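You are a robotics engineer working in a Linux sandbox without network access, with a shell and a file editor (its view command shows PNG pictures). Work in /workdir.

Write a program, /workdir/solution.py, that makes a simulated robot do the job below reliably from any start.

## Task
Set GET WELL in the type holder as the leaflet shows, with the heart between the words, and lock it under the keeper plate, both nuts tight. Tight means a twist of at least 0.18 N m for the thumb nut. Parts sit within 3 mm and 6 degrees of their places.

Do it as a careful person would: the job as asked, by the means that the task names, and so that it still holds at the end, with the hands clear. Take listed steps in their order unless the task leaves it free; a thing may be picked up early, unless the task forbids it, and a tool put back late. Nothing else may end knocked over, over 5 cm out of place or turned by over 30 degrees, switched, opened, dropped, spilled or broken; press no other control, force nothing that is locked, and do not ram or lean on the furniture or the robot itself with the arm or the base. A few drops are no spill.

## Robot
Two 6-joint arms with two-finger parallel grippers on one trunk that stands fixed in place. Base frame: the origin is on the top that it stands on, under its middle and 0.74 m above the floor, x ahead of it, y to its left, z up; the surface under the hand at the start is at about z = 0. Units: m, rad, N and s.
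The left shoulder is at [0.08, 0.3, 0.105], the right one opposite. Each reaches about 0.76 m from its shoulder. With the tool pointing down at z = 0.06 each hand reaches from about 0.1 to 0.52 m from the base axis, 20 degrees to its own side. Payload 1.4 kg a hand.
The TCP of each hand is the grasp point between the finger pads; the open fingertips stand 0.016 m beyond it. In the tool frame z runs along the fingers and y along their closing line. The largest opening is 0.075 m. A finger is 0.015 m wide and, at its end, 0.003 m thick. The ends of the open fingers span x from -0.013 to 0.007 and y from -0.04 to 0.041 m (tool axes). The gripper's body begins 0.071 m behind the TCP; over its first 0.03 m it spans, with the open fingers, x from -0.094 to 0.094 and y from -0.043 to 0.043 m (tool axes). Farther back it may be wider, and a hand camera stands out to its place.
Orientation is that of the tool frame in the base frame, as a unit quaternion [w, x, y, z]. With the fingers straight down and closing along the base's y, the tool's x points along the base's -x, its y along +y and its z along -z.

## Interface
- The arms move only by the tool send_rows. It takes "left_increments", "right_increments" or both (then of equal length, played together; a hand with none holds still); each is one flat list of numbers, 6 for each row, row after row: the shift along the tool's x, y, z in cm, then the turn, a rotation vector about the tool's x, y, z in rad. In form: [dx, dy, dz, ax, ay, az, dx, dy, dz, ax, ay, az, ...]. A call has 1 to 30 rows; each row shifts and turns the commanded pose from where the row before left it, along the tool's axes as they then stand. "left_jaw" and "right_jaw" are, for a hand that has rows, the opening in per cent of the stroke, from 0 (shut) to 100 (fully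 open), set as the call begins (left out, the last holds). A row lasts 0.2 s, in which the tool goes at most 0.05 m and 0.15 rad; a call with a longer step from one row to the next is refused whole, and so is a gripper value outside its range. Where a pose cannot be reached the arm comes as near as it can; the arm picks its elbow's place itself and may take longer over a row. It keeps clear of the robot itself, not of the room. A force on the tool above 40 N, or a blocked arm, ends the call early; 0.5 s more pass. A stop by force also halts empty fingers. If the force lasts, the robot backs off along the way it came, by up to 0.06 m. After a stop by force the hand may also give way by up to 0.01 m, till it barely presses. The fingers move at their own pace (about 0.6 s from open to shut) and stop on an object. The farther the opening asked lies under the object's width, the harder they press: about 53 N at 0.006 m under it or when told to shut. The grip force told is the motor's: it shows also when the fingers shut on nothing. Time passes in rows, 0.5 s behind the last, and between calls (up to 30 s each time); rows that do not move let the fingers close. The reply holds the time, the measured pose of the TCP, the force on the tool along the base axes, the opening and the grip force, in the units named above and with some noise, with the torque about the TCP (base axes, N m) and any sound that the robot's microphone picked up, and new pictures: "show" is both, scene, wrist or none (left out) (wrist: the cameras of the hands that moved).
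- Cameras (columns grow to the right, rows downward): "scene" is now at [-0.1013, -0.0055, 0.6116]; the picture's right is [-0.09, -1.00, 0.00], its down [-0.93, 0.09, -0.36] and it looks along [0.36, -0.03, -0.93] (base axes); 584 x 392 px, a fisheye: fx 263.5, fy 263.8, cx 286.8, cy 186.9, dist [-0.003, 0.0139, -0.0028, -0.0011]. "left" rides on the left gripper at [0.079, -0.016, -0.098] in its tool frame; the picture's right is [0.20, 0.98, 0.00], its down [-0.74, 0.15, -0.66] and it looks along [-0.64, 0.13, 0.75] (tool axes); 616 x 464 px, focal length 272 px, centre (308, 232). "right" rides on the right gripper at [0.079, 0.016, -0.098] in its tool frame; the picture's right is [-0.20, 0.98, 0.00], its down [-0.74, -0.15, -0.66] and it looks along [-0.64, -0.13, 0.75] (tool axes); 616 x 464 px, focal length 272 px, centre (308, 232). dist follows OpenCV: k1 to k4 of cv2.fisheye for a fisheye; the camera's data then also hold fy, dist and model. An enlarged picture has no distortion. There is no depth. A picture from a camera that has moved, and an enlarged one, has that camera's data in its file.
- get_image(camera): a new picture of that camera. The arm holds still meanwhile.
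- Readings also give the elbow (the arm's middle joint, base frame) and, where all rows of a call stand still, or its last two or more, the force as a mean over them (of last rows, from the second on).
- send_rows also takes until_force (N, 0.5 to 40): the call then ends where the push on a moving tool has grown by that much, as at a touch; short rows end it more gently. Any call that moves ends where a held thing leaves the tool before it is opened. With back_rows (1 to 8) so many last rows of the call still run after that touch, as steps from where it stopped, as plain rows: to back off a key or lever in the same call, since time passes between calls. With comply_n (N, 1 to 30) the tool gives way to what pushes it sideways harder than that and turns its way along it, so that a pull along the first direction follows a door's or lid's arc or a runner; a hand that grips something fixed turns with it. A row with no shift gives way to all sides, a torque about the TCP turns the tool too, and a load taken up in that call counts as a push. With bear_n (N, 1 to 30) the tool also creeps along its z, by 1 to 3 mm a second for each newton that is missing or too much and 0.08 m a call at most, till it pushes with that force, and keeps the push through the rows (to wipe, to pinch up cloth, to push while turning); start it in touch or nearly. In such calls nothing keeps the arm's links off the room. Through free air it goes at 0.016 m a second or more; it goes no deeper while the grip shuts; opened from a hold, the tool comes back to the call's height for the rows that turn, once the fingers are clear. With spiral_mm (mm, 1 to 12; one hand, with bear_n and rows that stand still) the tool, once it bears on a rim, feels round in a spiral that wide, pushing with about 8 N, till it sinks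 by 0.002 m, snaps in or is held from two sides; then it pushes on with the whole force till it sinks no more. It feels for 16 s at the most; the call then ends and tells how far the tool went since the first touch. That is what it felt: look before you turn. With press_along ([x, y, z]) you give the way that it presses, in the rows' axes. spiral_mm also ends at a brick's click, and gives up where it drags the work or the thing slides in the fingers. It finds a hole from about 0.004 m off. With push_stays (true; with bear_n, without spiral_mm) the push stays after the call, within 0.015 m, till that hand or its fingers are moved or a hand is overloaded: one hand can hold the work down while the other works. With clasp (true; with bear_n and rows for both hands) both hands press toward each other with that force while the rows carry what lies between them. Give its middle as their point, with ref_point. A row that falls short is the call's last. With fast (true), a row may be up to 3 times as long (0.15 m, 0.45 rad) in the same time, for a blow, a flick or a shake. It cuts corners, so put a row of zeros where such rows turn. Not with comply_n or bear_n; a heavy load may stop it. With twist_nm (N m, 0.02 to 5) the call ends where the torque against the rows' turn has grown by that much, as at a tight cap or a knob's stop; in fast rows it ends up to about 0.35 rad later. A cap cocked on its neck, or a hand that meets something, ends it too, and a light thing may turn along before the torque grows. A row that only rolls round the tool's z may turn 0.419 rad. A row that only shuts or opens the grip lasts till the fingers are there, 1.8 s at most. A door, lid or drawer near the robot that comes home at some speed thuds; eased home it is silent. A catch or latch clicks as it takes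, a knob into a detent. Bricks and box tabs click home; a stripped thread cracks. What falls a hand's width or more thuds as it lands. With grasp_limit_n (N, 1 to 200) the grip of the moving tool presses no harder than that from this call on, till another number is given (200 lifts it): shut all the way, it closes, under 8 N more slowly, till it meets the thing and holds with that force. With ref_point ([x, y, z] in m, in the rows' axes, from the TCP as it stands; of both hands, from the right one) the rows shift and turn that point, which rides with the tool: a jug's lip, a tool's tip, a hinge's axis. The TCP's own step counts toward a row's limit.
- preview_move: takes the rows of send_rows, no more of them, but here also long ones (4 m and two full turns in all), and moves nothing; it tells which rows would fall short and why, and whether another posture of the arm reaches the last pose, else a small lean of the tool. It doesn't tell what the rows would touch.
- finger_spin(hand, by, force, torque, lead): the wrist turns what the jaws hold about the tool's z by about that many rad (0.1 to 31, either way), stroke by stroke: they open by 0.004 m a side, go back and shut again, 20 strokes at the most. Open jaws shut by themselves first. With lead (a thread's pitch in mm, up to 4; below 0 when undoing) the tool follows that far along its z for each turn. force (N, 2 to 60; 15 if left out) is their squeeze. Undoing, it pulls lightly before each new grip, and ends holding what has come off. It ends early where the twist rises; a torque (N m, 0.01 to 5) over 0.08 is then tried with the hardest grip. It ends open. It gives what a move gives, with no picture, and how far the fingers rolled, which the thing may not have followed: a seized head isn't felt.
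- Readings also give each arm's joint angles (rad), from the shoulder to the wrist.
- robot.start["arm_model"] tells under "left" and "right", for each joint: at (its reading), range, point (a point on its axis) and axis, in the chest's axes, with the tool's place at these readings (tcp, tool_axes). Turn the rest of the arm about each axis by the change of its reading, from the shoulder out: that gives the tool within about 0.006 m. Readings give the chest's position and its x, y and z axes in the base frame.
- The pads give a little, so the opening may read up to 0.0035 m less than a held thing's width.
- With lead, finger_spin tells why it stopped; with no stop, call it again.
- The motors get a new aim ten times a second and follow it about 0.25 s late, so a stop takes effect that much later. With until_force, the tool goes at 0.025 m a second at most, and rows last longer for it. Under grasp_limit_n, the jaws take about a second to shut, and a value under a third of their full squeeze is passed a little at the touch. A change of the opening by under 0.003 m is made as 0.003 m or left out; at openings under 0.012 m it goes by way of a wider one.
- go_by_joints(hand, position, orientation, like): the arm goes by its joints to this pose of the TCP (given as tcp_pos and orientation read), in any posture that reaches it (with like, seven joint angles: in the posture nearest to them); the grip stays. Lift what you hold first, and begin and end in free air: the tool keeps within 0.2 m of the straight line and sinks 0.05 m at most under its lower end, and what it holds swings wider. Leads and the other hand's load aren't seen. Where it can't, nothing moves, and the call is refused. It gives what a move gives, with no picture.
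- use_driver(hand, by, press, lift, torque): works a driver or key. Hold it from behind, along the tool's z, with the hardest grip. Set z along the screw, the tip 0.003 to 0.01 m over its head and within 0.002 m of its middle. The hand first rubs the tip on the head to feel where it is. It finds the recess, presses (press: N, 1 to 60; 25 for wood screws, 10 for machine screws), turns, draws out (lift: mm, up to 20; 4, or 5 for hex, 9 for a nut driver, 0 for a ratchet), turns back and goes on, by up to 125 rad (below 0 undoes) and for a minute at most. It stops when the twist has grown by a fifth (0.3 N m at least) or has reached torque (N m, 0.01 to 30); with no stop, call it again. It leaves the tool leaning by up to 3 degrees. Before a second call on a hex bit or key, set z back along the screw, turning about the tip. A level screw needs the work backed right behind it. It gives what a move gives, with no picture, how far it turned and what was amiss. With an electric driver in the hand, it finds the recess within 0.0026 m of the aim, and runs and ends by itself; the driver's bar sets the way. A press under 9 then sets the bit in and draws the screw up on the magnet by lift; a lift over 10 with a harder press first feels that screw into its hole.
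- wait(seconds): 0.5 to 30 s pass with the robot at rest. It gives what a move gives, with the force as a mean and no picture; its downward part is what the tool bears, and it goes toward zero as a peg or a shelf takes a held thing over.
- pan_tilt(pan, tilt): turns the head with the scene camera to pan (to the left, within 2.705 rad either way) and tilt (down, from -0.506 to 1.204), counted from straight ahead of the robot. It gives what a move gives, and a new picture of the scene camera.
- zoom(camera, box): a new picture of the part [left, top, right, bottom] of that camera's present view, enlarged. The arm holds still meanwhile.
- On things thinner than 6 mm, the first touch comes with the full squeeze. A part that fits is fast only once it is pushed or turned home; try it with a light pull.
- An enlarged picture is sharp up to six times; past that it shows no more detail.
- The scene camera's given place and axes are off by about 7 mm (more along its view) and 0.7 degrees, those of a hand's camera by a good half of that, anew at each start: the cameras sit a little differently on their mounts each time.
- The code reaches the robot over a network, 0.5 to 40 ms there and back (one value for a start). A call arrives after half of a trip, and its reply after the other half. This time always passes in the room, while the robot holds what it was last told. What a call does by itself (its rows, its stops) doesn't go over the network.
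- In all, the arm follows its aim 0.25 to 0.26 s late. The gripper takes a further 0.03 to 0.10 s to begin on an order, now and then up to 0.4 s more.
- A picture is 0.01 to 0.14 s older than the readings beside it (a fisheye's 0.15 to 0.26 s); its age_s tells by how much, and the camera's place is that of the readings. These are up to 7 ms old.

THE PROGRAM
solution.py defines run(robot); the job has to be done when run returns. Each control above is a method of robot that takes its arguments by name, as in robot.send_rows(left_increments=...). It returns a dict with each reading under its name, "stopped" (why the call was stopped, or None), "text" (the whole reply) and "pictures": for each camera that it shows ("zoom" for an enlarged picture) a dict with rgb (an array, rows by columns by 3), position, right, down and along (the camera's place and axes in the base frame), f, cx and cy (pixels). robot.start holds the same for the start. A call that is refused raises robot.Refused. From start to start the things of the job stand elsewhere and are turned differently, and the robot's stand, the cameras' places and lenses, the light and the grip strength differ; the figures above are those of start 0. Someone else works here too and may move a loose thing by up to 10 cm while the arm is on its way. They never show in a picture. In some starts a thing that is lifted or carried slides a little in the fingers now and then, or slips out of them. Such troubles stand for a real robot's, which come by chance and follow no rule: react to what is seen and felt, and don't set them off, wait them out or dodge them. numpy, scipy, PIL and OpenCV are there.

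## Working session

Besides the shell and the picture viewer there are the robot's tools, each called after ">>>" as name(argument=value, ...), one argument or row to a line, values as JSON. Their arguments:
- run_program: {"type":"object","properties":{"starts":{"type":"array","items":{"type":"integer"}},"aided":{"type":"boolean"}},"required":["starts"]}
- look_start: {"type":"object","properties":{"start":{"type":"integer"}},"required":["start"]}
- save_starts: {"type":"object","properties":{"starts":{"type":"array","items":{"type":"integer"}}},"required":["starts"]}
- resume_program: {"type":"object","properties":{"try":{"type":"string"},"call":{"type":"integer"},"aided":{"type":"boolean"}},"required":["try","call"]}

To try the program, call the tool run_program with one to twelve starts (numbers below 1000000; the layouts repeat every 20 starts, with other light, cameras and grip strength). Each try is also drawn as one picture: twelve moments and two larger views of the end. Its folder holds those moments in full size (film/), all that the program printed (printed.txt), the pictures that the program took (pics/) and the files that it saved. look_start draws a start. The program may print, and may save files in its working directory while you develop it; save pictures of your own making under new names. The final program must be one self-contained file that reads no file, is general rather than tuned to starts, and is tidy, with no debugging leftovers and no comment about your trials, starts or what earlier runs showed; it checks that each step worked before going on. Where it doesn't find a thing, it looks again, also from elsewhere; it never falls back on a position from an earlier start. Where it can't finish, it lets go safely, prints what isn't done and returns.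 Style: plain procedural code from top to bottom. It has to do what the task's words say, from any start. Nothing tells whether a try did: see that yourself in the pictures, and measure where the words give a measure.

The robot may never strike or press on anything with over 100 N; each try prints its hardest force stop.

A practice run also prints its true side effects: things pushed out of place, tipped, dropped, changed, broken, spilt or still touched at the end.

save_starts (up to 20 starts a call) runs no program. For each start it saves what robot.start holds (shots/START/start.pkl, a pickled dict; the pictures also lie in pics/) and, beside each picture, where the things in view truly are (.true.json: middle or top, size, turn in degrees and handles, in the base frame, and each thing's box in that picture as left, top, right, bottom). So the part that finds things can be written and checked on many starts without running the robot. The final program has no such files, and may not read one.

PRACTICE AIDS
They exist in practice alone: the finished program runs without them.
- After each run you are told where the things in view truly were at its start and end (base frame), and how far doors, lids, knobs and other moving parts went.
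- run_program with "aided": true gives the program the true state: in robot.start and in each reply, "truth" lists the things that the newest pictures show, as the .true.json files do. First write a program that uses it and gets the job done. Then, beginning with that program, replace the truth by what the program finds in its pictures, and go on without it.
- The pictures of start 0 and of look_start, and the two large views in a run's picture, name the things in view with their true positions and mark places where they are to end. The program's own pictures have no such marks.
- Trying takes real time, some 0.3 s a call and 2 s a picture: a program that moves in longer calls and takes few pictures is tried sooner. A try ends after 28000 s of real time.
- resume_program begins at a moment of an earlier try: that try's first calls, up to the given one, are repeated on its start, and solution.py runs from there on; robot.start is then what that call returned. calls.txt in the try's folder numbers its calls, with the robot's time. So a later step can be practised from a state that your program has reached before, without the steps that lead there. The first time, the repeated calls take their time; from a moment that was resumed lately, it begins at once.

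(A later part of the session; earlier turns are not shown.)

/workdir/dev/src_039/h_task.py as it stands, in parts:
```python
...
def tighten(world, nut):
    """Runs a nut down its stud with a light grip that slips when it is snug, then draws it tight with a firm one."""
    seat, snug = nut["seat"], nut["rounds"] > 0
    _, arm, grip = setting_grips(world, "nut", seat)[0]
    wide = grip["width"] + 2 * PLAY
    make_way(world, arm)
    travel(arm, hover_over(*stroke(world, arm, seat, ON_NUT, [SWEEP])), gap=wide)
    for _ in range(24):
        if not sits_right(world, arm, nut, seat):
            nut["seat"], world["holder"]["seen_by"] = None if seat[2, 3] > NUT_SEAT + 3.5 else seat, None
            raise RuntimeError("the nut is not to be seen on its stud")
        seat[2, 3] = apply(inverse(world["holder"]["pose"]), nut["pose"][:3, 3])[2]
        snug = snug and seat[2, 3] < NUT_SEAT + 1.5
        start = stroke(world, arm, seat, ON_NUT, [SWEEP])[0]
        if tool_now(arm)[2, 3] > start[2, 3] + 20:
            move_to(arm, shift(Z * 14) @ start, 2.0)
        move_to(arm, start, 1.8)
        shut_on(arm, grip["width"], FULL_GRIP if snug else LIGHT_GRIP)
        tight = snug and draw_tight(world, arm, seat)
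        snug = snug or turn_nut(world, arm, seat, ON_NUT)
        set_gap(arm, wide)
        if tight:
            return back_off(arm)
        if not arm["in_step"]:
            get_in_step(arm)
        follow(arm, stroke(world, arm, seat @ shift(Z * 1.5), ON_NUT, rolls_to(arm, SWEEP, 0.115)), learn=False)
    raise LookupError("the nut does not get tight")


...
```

View /tmp/a.png

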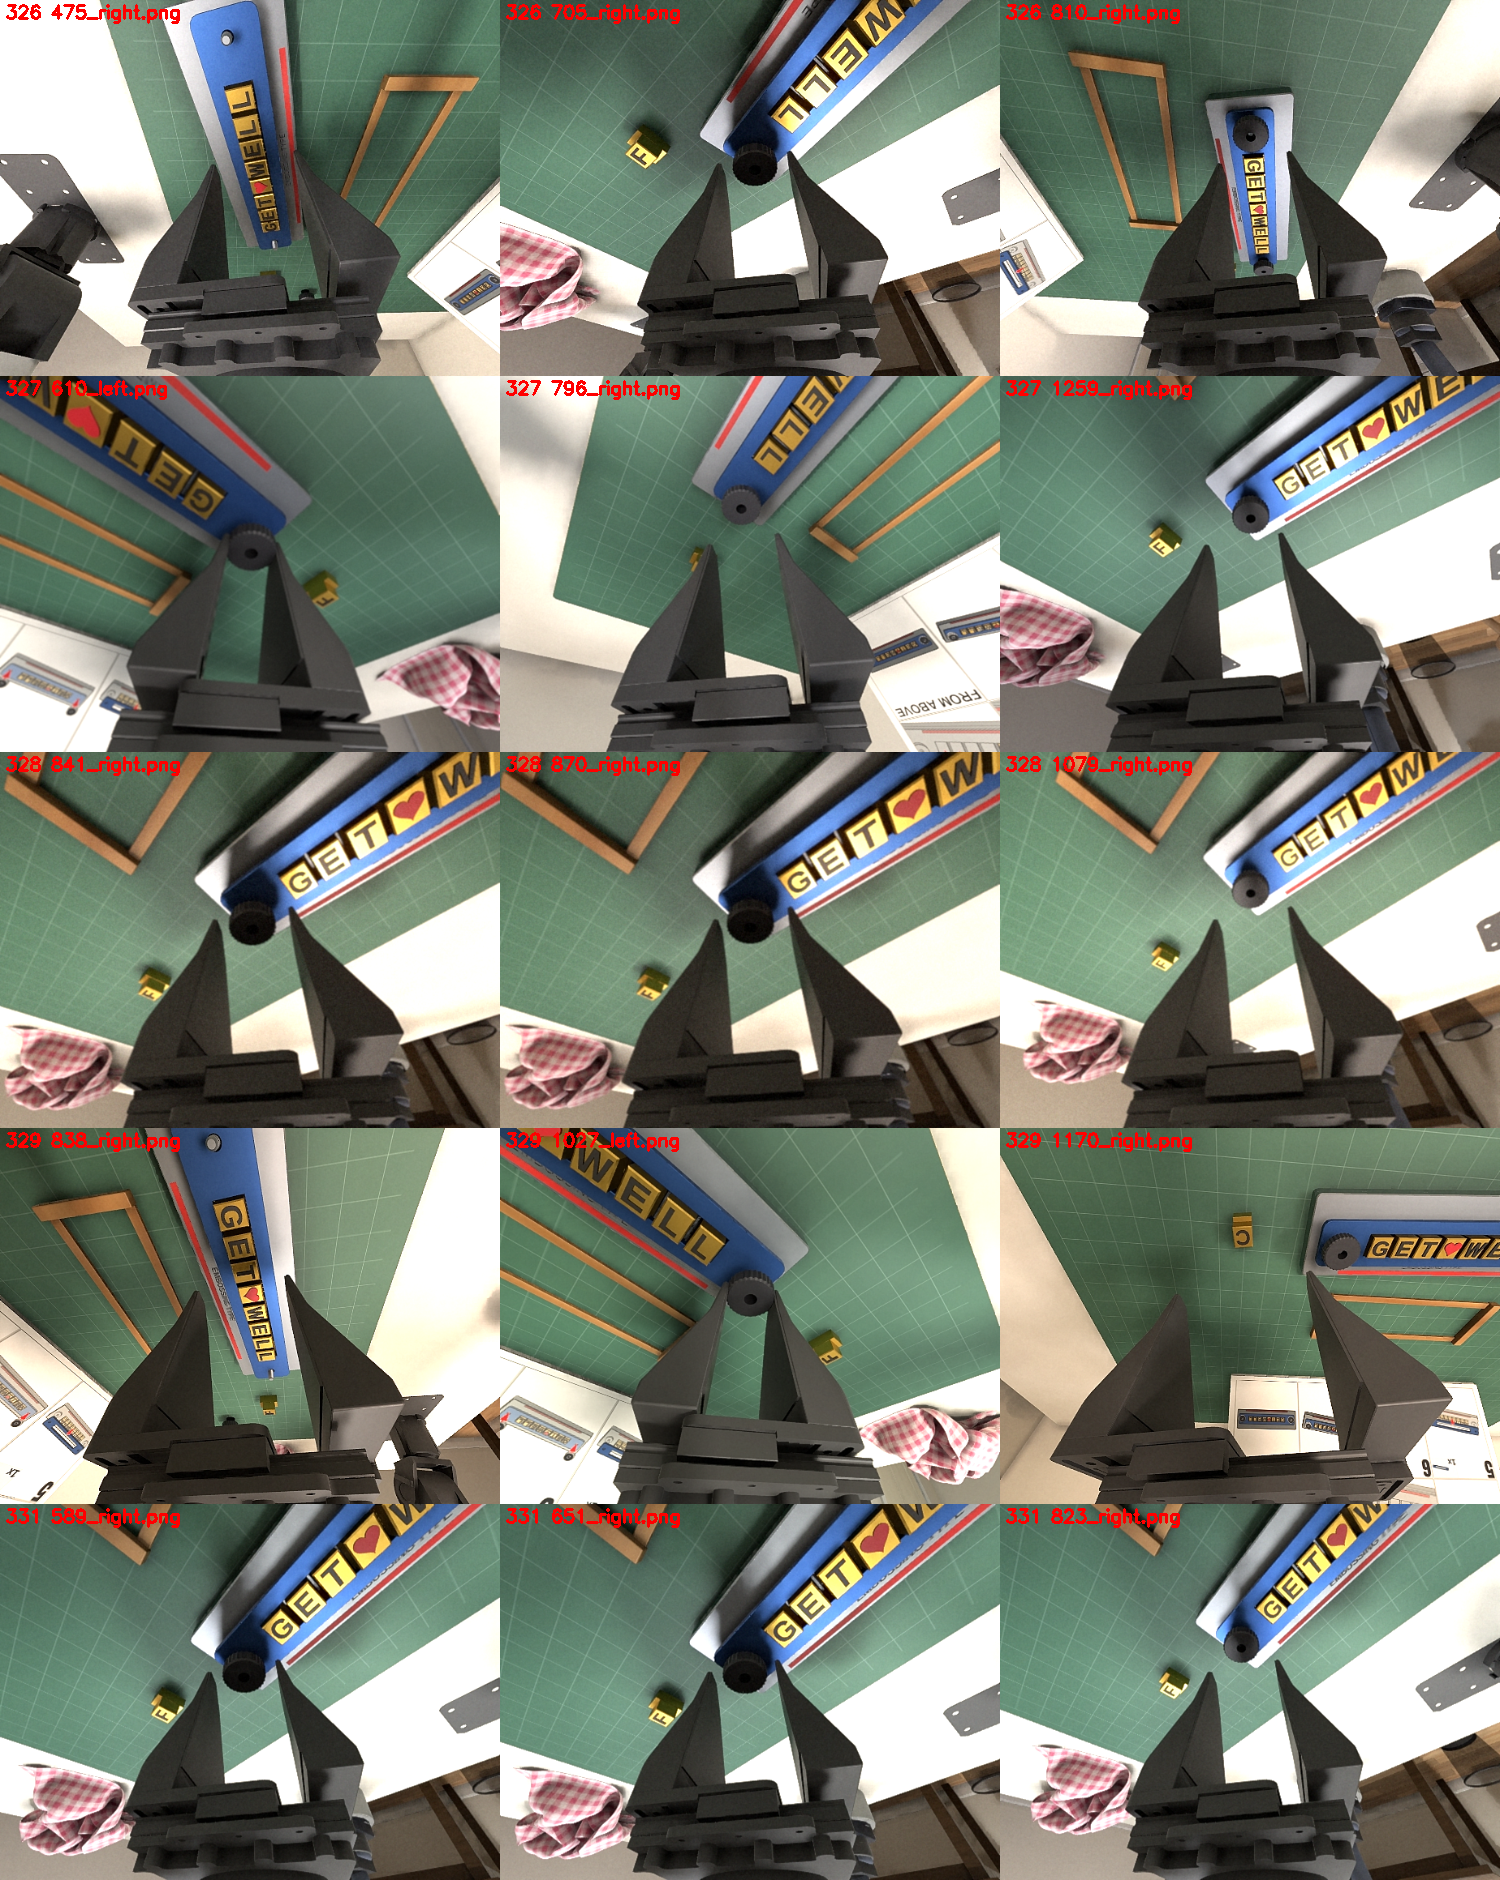

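View /tmp/b.png

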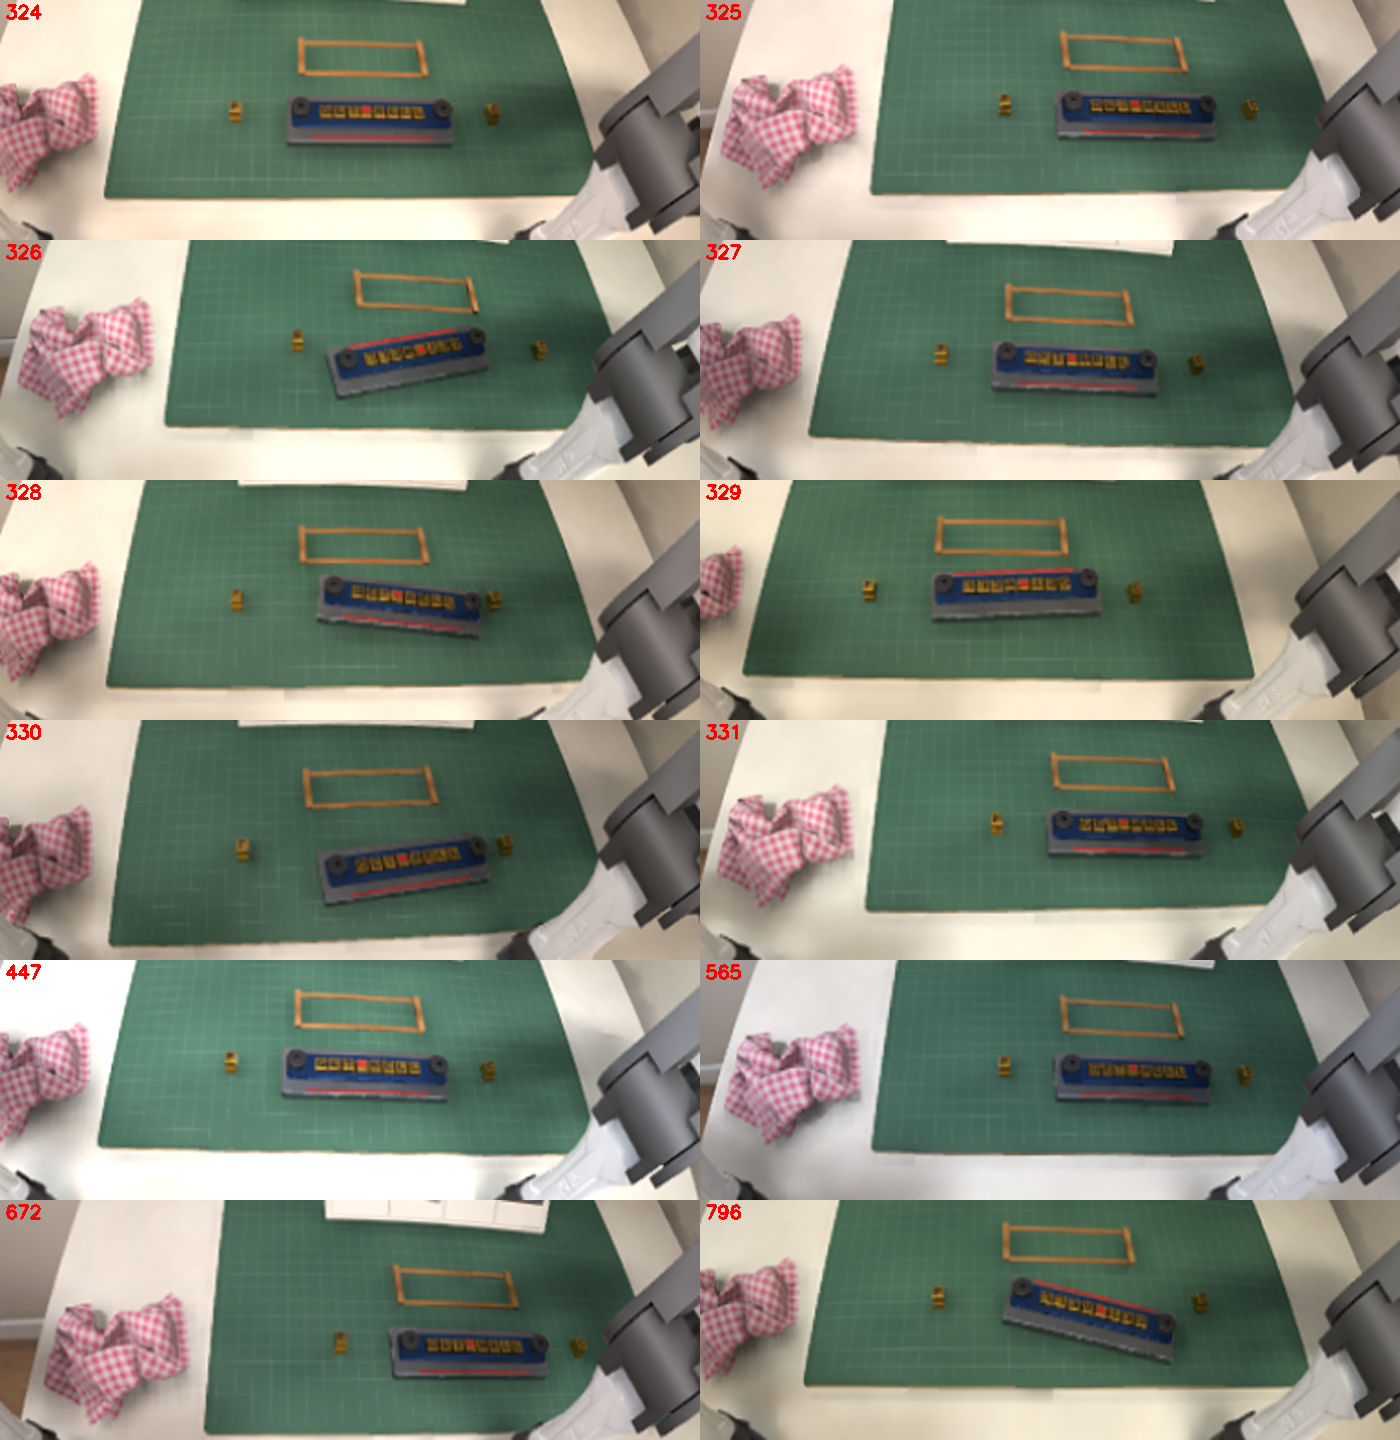

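```bash
cd /workdir; python - <<'E'
import glob,cv2,numpy as np,os
def pics(s): return sorted(glob.glob(f'runs/041_start{s}/pics/*_right.png')+glob.glob(f'runs/041_start{s}/pics/*_left.png'),key=lambda f:int(os.path.basename(f).split('_')[0]))
a=pics(331);b=pics(327)
print([os.path.basename(f) for f in a[-42:]]);print([os.path.basename(f) for f in b[-40:]])
sel=[a[i] for i in(-38,-36,-34,-16,-14,-12)]+[b[i] for i in(-22,-16,-11,-7,-4,-2)]
t=[cv2.putText(cv2.resize(np.clip(cv2.imread(f)*1.3,0,255).astype(np.uint8),(500,376)),f.split('/')[1][-3:]+' '+os.path.basename(f),(5,18),0,.6,(0,0,255),2) for f in sel]
cv2.imwrite('/tmp/a.png',np.vstack([np.hstack(t[i:i+3]) for i in range(0,12,3)]))
E
awk 'NR>740{print $4}' runs/041_start327/calls.txt | uniq -c | awk '{printf "%s%s ", $1, substr($2,1,2)}'
```

```text
['481_right.png', '483_right.png', '485_right.png', '487_right.png', '491_right.png', '494_right.png', '512_right.png', '521_right.png', '535_right.png', '538_right.png', '542_right.png', '545_right.png', '548_right.png', '554_right.png', '558_right.png', '570_right.png', '580_right.png', '589_right.png', '599_right.png', '610_right.png', '621_right.png', '631_right.png', '641_right.png', '651_right.png', '661_right.png', '676_right.png', '692_right.png', '696_right.png', '699_right.png', '705_right.png', '709_right.png', '720_right.png', '729_right.png', '738_right.png', '748_right.png', '758_right.png', '769_right.png', '778_right.png', '788_right.png', '798_right.png', '806_right.png', '823_right.png']
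['616_left.png', '620_left.png', '631_left.png', '641_left.png', '651_left.png', '663_left.png', '672_left.png', '682_left.png', '693_left.png', '704_left.png', '715_left.png', '726_left.png', '735_left.png', '753_right.png', '775_right.png', '781_right.png', '784_right.png', '787_right.png', '790_right.png', '796_right.png', '801_right.png', '814_right.png', '824_right.png', '835_right.png', '845_right.png', '855_right.png', '866_right.png', '875_right.png', '906_right.png', '940_right.png', '972_right.png', '1006_right.png', '1037_right.png', '1071_right.png', '1102_right.png', '1136_right.png', '1167_right.png', '1200_right.png', '1231_right.png', '1259_right.png']
1zo 4se 1ge 1zo 1go 2se 1ge 1zo 10se 1ge 1zo 8se 1ge 1zo 8se 1ge 1zo 8se 1ge 1zo 8se 1ge 1zo 8se 1ge 1zo 5se 1go 1se 1ge 1zo 29se 1ge 1zo 31se 1ge 1zo 30se 1ge 1zo 31se 1ge 1zo 29se 1ge 1zo 31se 1ge 1zo 29se 1ge 1zo 31se 1ge 1zo 29se 1ge 1zo 30se 1ge 1zo 29se 1ge 1zo 23se 1go 1se 1ge 1zo 11se 1go 1se 1go 2se 
```

View /tmp/a.png

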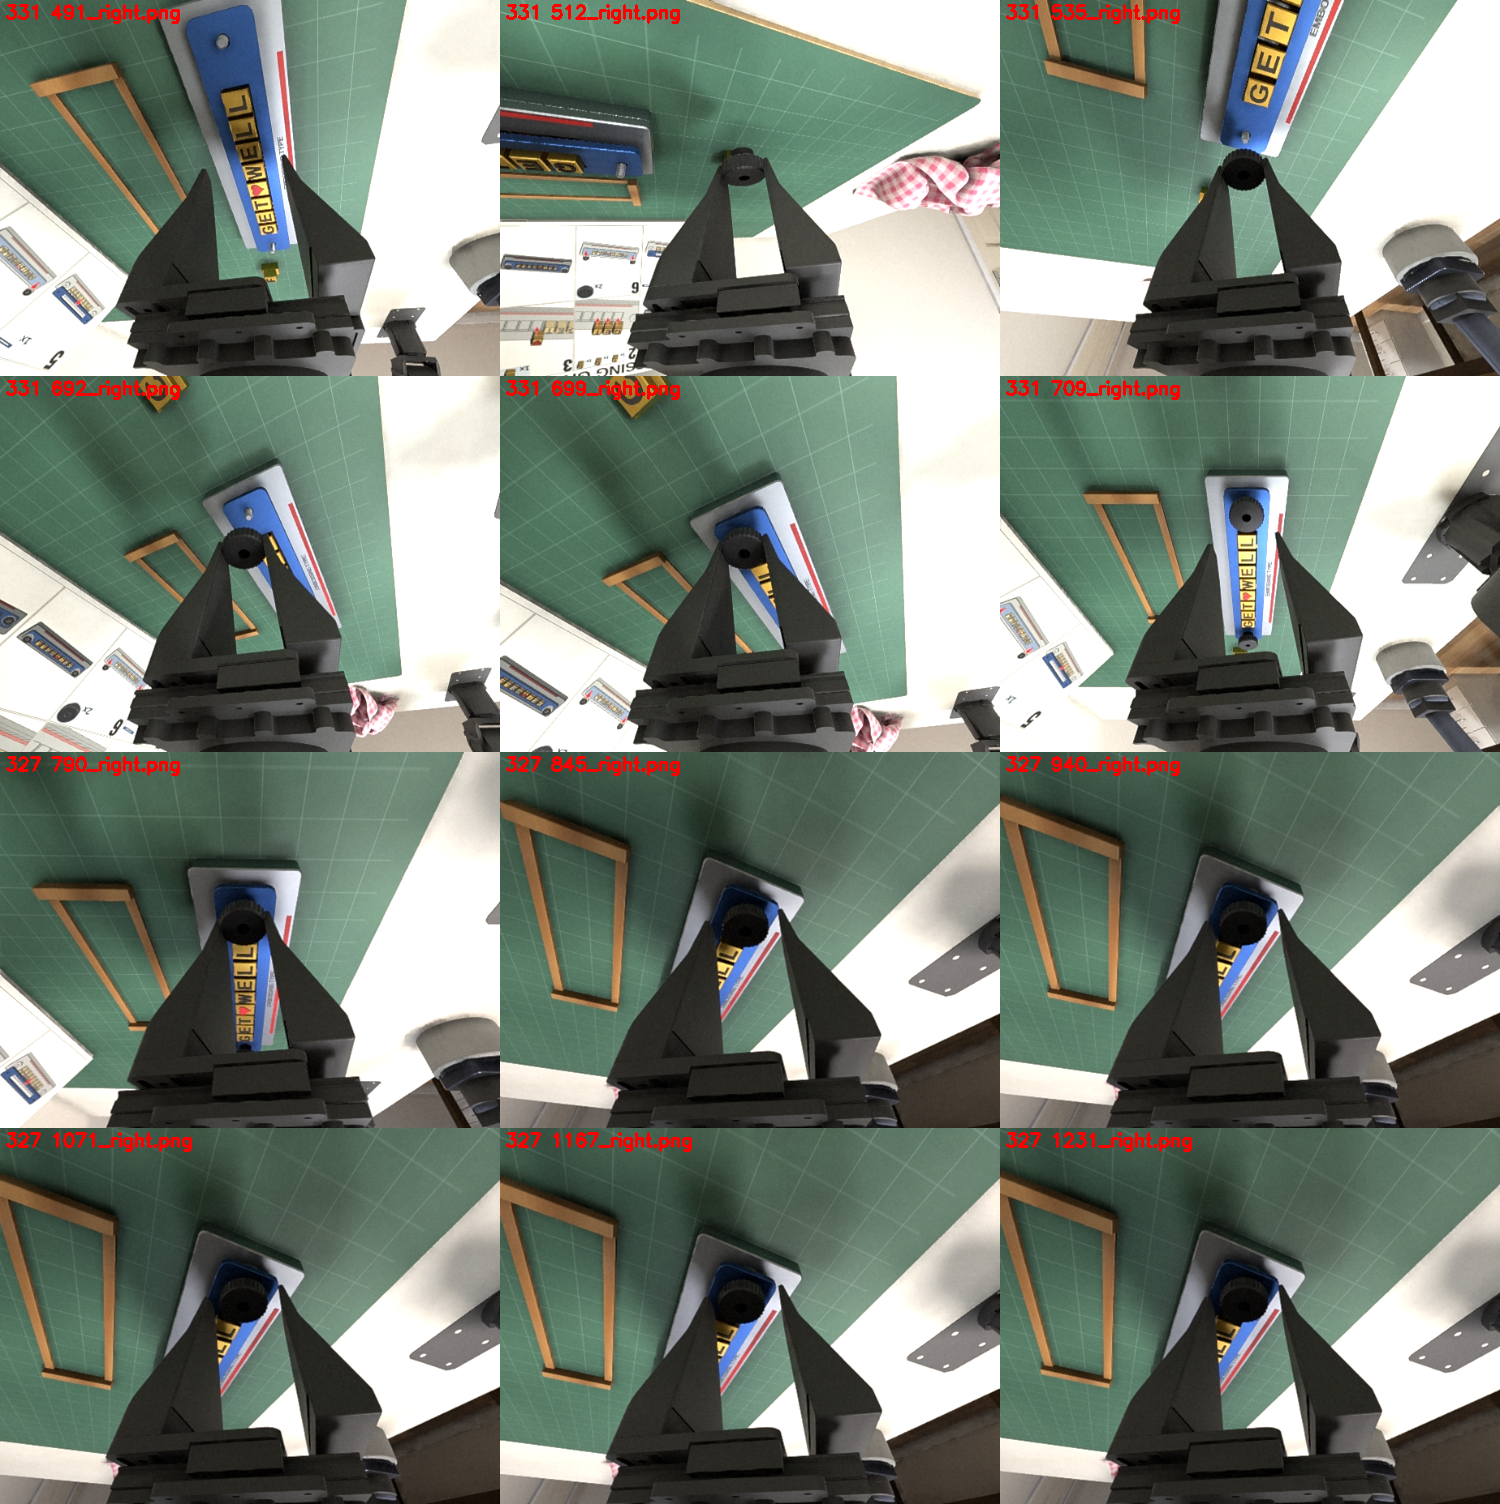

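```bash
cd /workdir; grep -n "NUT_TRAVEL\b.*=\|NUT_SEAT.*=" src/b_things.py | head; python - <<'E'
import glob,cv2,numpy as np,os
d='runs/041_start327/pics/'
ns=[825,856,867,876,907,941,973,1038,1103,1168,1201,1232]
t=[]
for n in ns:
    im=cv2.imread(f'{d}{n}_zoom.png');h,w=im.shape[:2]
    im=im[h//8:h*7//8,w//5:w*4//5]
    t.append(cv2.putText(cv2.resize((255*(im/255.)**.55).astype(np.uint8),(370,348)),str(n),(5,18),0,.6,(0,0,255),2))
cv2.imwrite('/tmp/a.png',np.vstack([np.hstack(t[i:i+4]) for i in range(0,12,4)]))
E
for d in runs/04[01]_start*; do awk '{print $4}' $d/calls.txt | uniq -c | tail -150 | awk -v d=$d '$2=="send_rows"&&$1>=25{n++} END{printf "%s:%d ", substr(d,length(d)-2), n}'; done
```

```text
9:NUT_HEIGHT, NUT_SEAT, NUT_TRAVEL = 18.0, PLATE_SEAT + PLATE_THICKNESS, 5.0
312:0 313:0 314:0 315:0 316:0 317:0 318:0 319:8 320:0 321:0 322:0 323:0 324:0 325:0 326:0 327:11 328:0 329:0 330:0 331:0 447:0 565:0 672:0 796:0 
```

View /tmp/a.png

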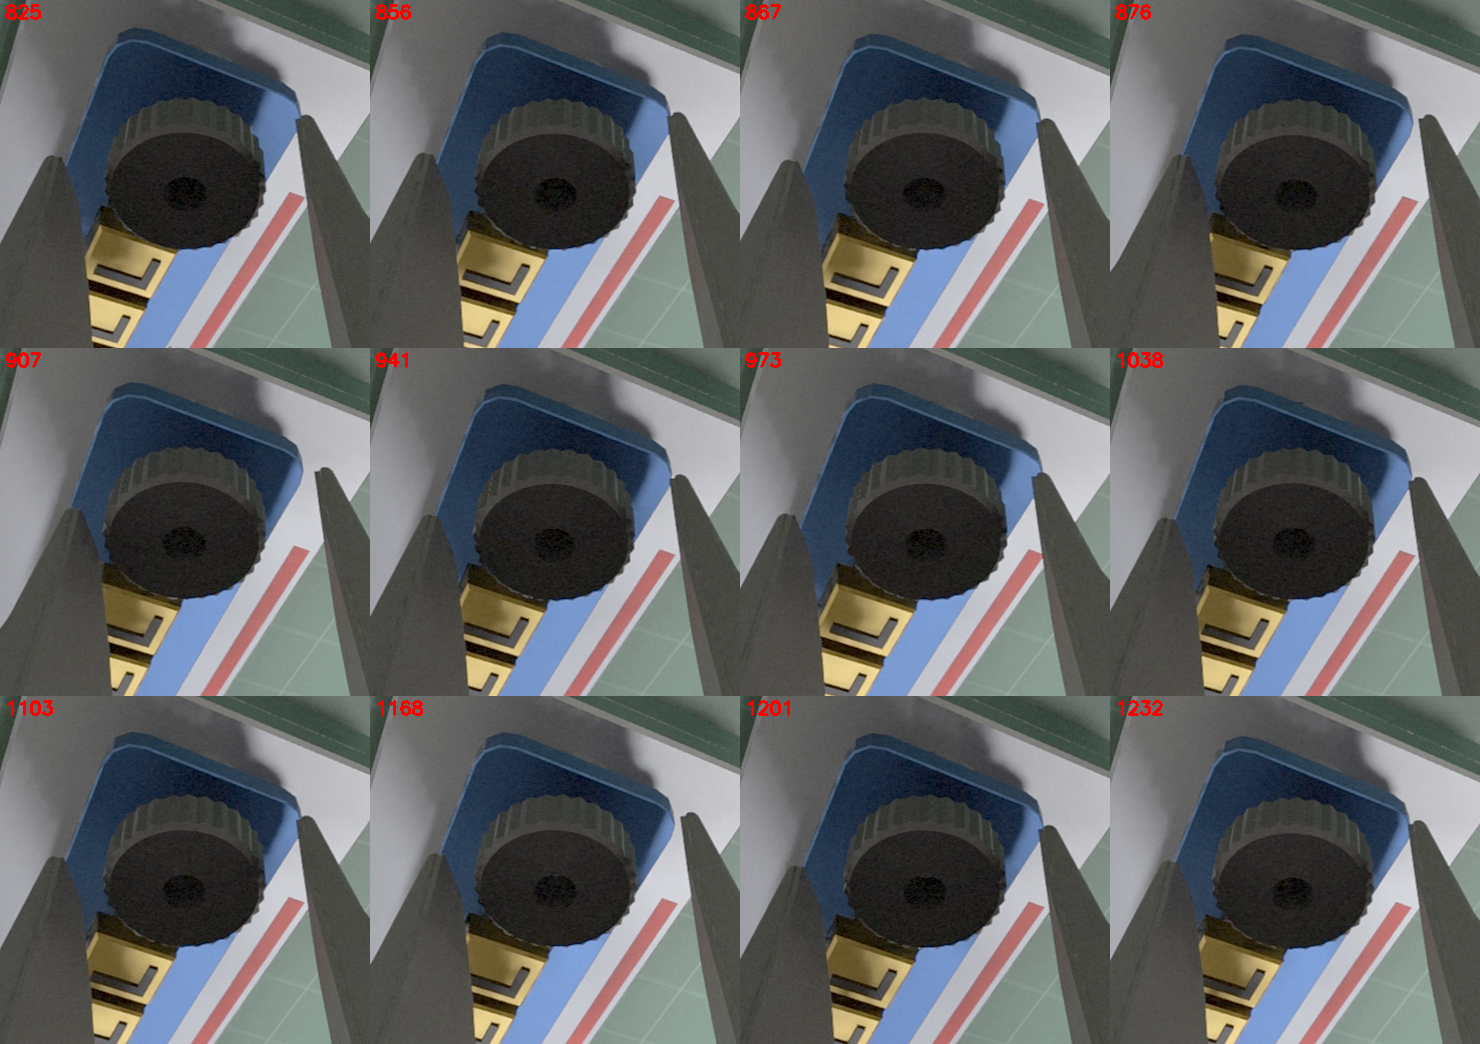

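```bash
cd /workdir; for s in 565 672; do echo == $s; awk 'NR<260{print $1, $4}' runs/041_start$s/calls.txt | awk '{if($2=="go_by_joints") printf "[%s go] ",$1; else if ($2!="send_rows") printf "%s:%s ", $1, substr($2,1,2)}'; echo; ls runs/041_start$s/pics | grep -v zoom | grep png | sort -n | head -60 | tr '\n' ' '; echo; done
```

```text
== 565
[1 go] [2 go] 5:zo 6:ge 8:ge 10:ge 12:ge 14:ge 16:ge 18:ge 22:zo 23:ge 25:ge 27:ge 29:ge 31:ge 33:ge 35:ge 37:ge 40:pa 41:zo 42:zo 43:zo 44:zo 45:zo 46:zo 47:zo 48:zo 49:zo 50:zo 52:ge 53:pr 55:ge 56:zo 61:zo [67 go] 68:pr 70:ge 71:zo 78:zo 82:zo 85:zo 86:pr 89:ge 90:zo 96:pr 99:ge 100:zo 101:zo 108:zo 111:zo 114:zo 116:ge 117:zo 119:ge 120:zo 122:ge 123:zo 127:ge 128:zo 129:pr 131:ge 132:zo 133:zo 141:zo 147:zo 153:zo 155:ge 156:zo 158:ge 159:zo 161:ge 162:zo 164:ge 165:zo 169:ge 170:zo 172:pr 175:ge 176:zo 177:zo 178:pr 180:ge 181:zo 188:zo 191:zo 194:zo 195:pr 197:ge [199 go] 200:pr 202:ge 203:zo 211:pr 214:ge 215:zo 216:pr 219:ge 220:zo 224:zo 230:zo 235:zo 237:ge 238:zo 240:ge 241:zo 243:ge 244:zo 246:ge 247:zo 251:ge 252:zo 253:pr 256:ge 257:zo 258:zo 
000_left.png 000_right.png 000_scene.png 007_left.png 010_left.png 012_left.png 015_left.png 017_left.png 020_left.png 022_left.png 029_right.png 031_right.png 034_right.png 036_right.png 039_right.png 041_right.png 044_right.png 046_right.png 050_scene.png 063_right.png 067_right.png 085_right.png 107_right.png 119_right.png 138_right.png 141_right.png 144_right.png 150_right.png 154_right.png 180_right.png 184_right.png 187_right.png 190_right.png 196_right.png 203_left.png 208_left.png 226_left.png 231_left.png 245_right.png 250_right.png 269_right.png 272_right.png 276_right.png 279_right.png 284_right.png 289_right.png 310_right.png 314_right.png 317_right.png 320_right.png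 323_right.png 328_right.png 333_right.png 350_right.png 353_right.png 356_right.png 361_right.png 366_scene.png 379_right.png 384_right.png 
== 672
[1 go] [2 go] 5:zo 6:ge 8:ge 10:ge 12:ge 14:ge 16:ge 18:ge 20:ge 22:ge 24:ge 27:zo 28:ge 30:ge 32:ge 34:ge 36:ge 38:ge 40:ge 43:pa 44:zo 45:zo 46:zo 47:zo 48:zo 49:zo 50:zo 51:zo 52:zo 53:zo 55:ge 56:pr 58:ge 59:zo 64:zo 67:zo 70:zo 72:ge 73:zo 75:ge 76:zo 78:ge 79:zo 83:ge 84:zo 85:pr 87:ge 88:zo [94 go] 95:pr 98:ge 99:zo 100:zo 106:zo 111:zo 114:zo 117:ge 118:zo 120:ge 121:zo 123:ge 124:zo 128:ge 129:zo 130:pr 132:ge 133:zo 138:zo 141:zo 144:zo 146:ge 147:zo 149:ge 150:zo 152:ge 153:zo 155:ge 156:zo 160:ge 161:zo 164:pa 165:zo 166:zo 167:zo 168:zo 169:zo 170:zo 171:zo 172:zo 173:zo 174:zo 175:pr 177:ge 178:zo 179:zo 180:zo 181:zo 182:zo 183:pr 185:ge 186:zo 191:zo 196:zo 199:zo 202:ge 203:zo 205:ge 206:zo 208:ge 209:zo 213:ge 214:zo 215:pr 217:ge 218:zo 224:zo 228:zo 231:zo 233:ge 234:zo 237:ge 238:zo 240:ge 241:zo 243:ge 244:zo 248:ge 249:zo 250:pr 253:ge 254:zo 
000_left.png 000_right.png 000_scene.png 007_left.png 010_left.png 012_left.png 015_left.png 017_left.png 020_left.png 022_left.png 025_left.png 027_left.png 030_left.png 036_right.png 038_right.png 041_right.png 043_right.png 046_right.png 048_right.png 051_right.png 055_scene.png 068_right.png 072_right.png 089_right.png 092_right.png 096_right.png 101_right.png 106_right.png 119_right.png 140_right.png 143_right.png 147_right.png 152_right.png 156_right.png 172_right.png 175_right.png 178_right.png 181_right.png 187_right.png 191_scene.png 205_right.png 213_right.png 232_right.png 235_right.png 238_right.png 243_right.png 248_right.png 265_right.png 269_right.png 272_right.png 275_right.png 280_right.png 286_right.png 311_right.png 321_right.png 340_right.png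 344_right.png 347_right.png 352_right.png 356_right.png 
```

```bash
cd /workdir; ls runs/041_start565/pics | grep png | sort -n | sed -n 30,42p | tr '\n' ' '; ls runs/041_start672/pics | grep png | sort -n | sed -n 45,58p | tr '\n' ' '; python - <<'E'
import glob,cv2,numpy as np,os
def p(s,lo,hi): return [f for f in sorted(glob.glob(f'runs/041_start{s}/pics/*.png'),key=lambda f:int(os.path.basename(f).split('_')[0])) if lo<=int(os.path.basename(f).split('_')[0])<=hi]
sel=p(565,67,97)[:6]+p(672,106,121)[:6]
t=[cv2.putText(cv2.resize(np.clip(cv2.imread(f)*1.3,0,255).astype(np.uint8),(450,338)),f.split('/')[1][-3:]+' '+os.path.basename(f),(5,18),0,.6,(0,0,255),2) for f in sel]
while len(t)%3:t.append(t[0]*0)
cv2.imwrite('/tmp/a.png',np.vstack([np.hstack(t[i:i+3]) for i in range(0,len(t),3)]))
E
```

```text
059_zoom.png 060_zoom.png 063_right.png 067_right.png 068_zoom.png 074_zoom.png 085_right.png 086_zoom.png 094_zoom.png 098_zoom.png 102_zoom.png 107_right.png 108_zoom.png 097_zoom.png 101_right.png 102_zoom.png 106_right.png 107_zoom.png 119_right.png 120_zoom.png 121_zoom.png 127_zoom.png 133_zoom.png 136_zoom.png 140_right.png 141_zoom.png 143_right.png 
```

View /tmp/a.png

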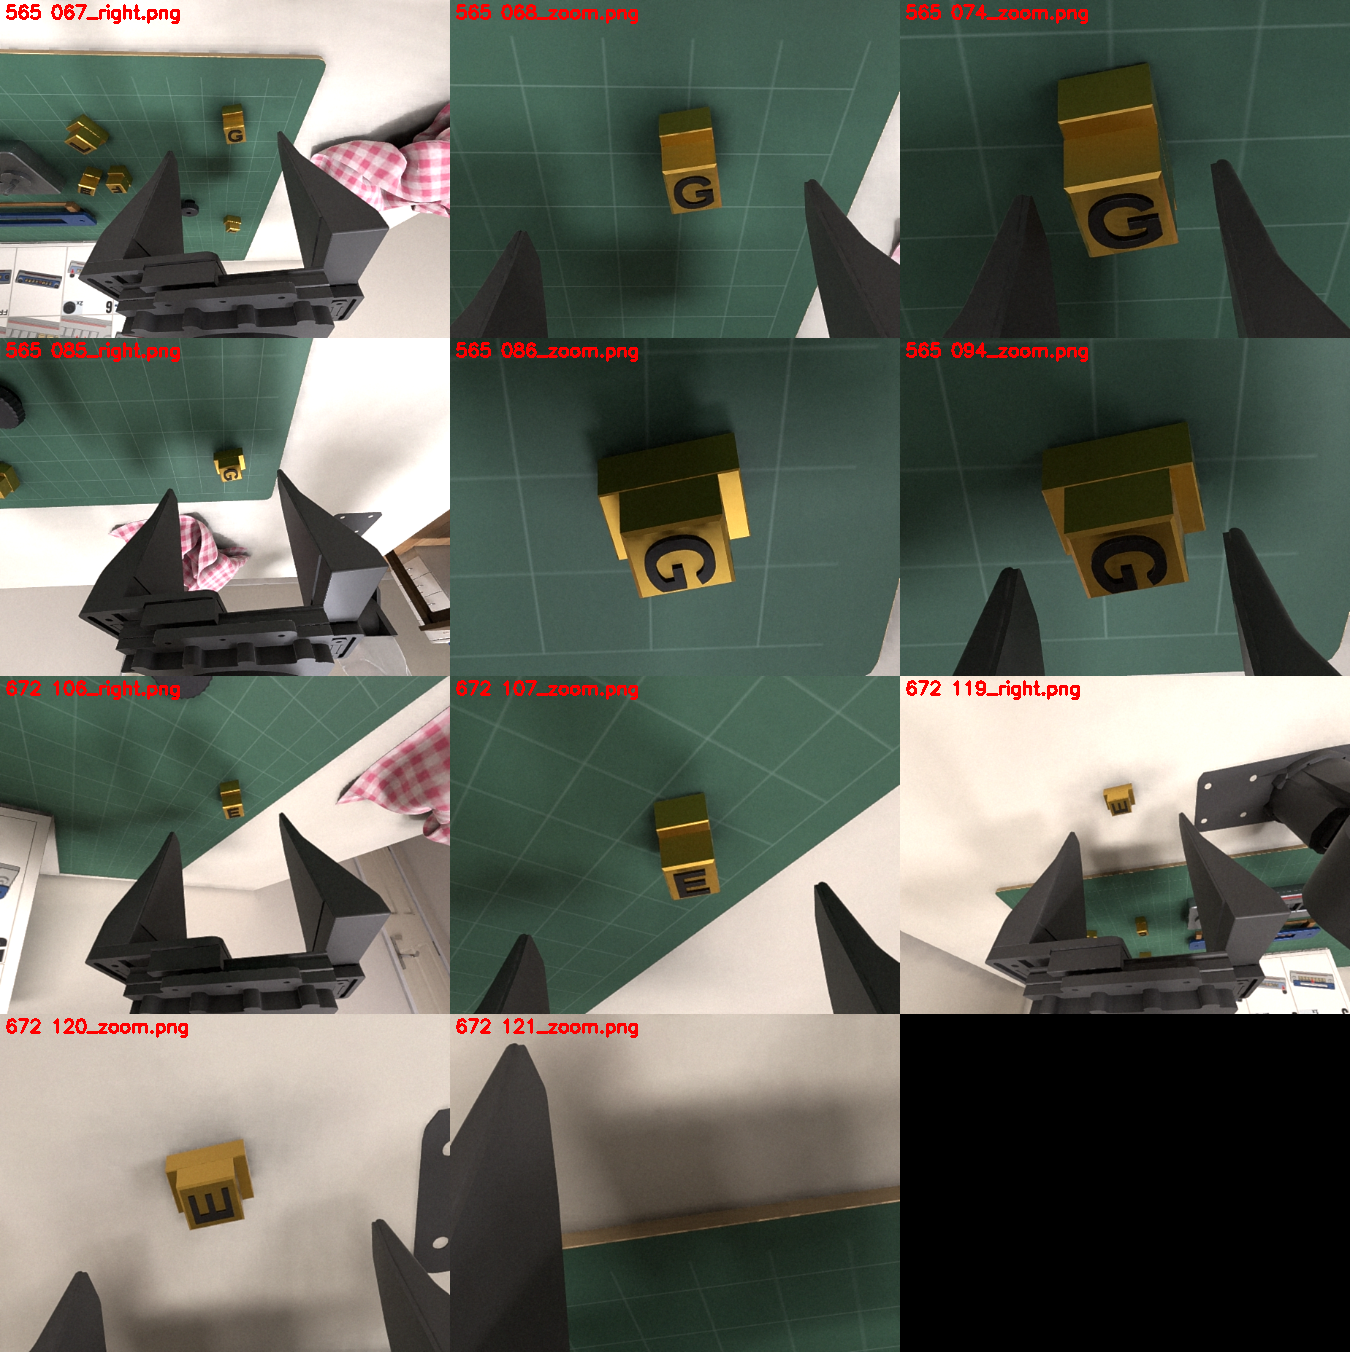

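```bash
cd /workdir; cp solution.py dev/solution_041.py; sed -i 's/^    for _ in range(24):$/    for _ in range(40):/' src/h_task.py; ./build.sh final; diff dev/solution_041.py solution.py; rm -rf dev/src_042; cp -r src dev/src_042
```

```text
2165 solution.py
1894c1894
<     for _ in range(24):
---
>     for _ in range(40):
```

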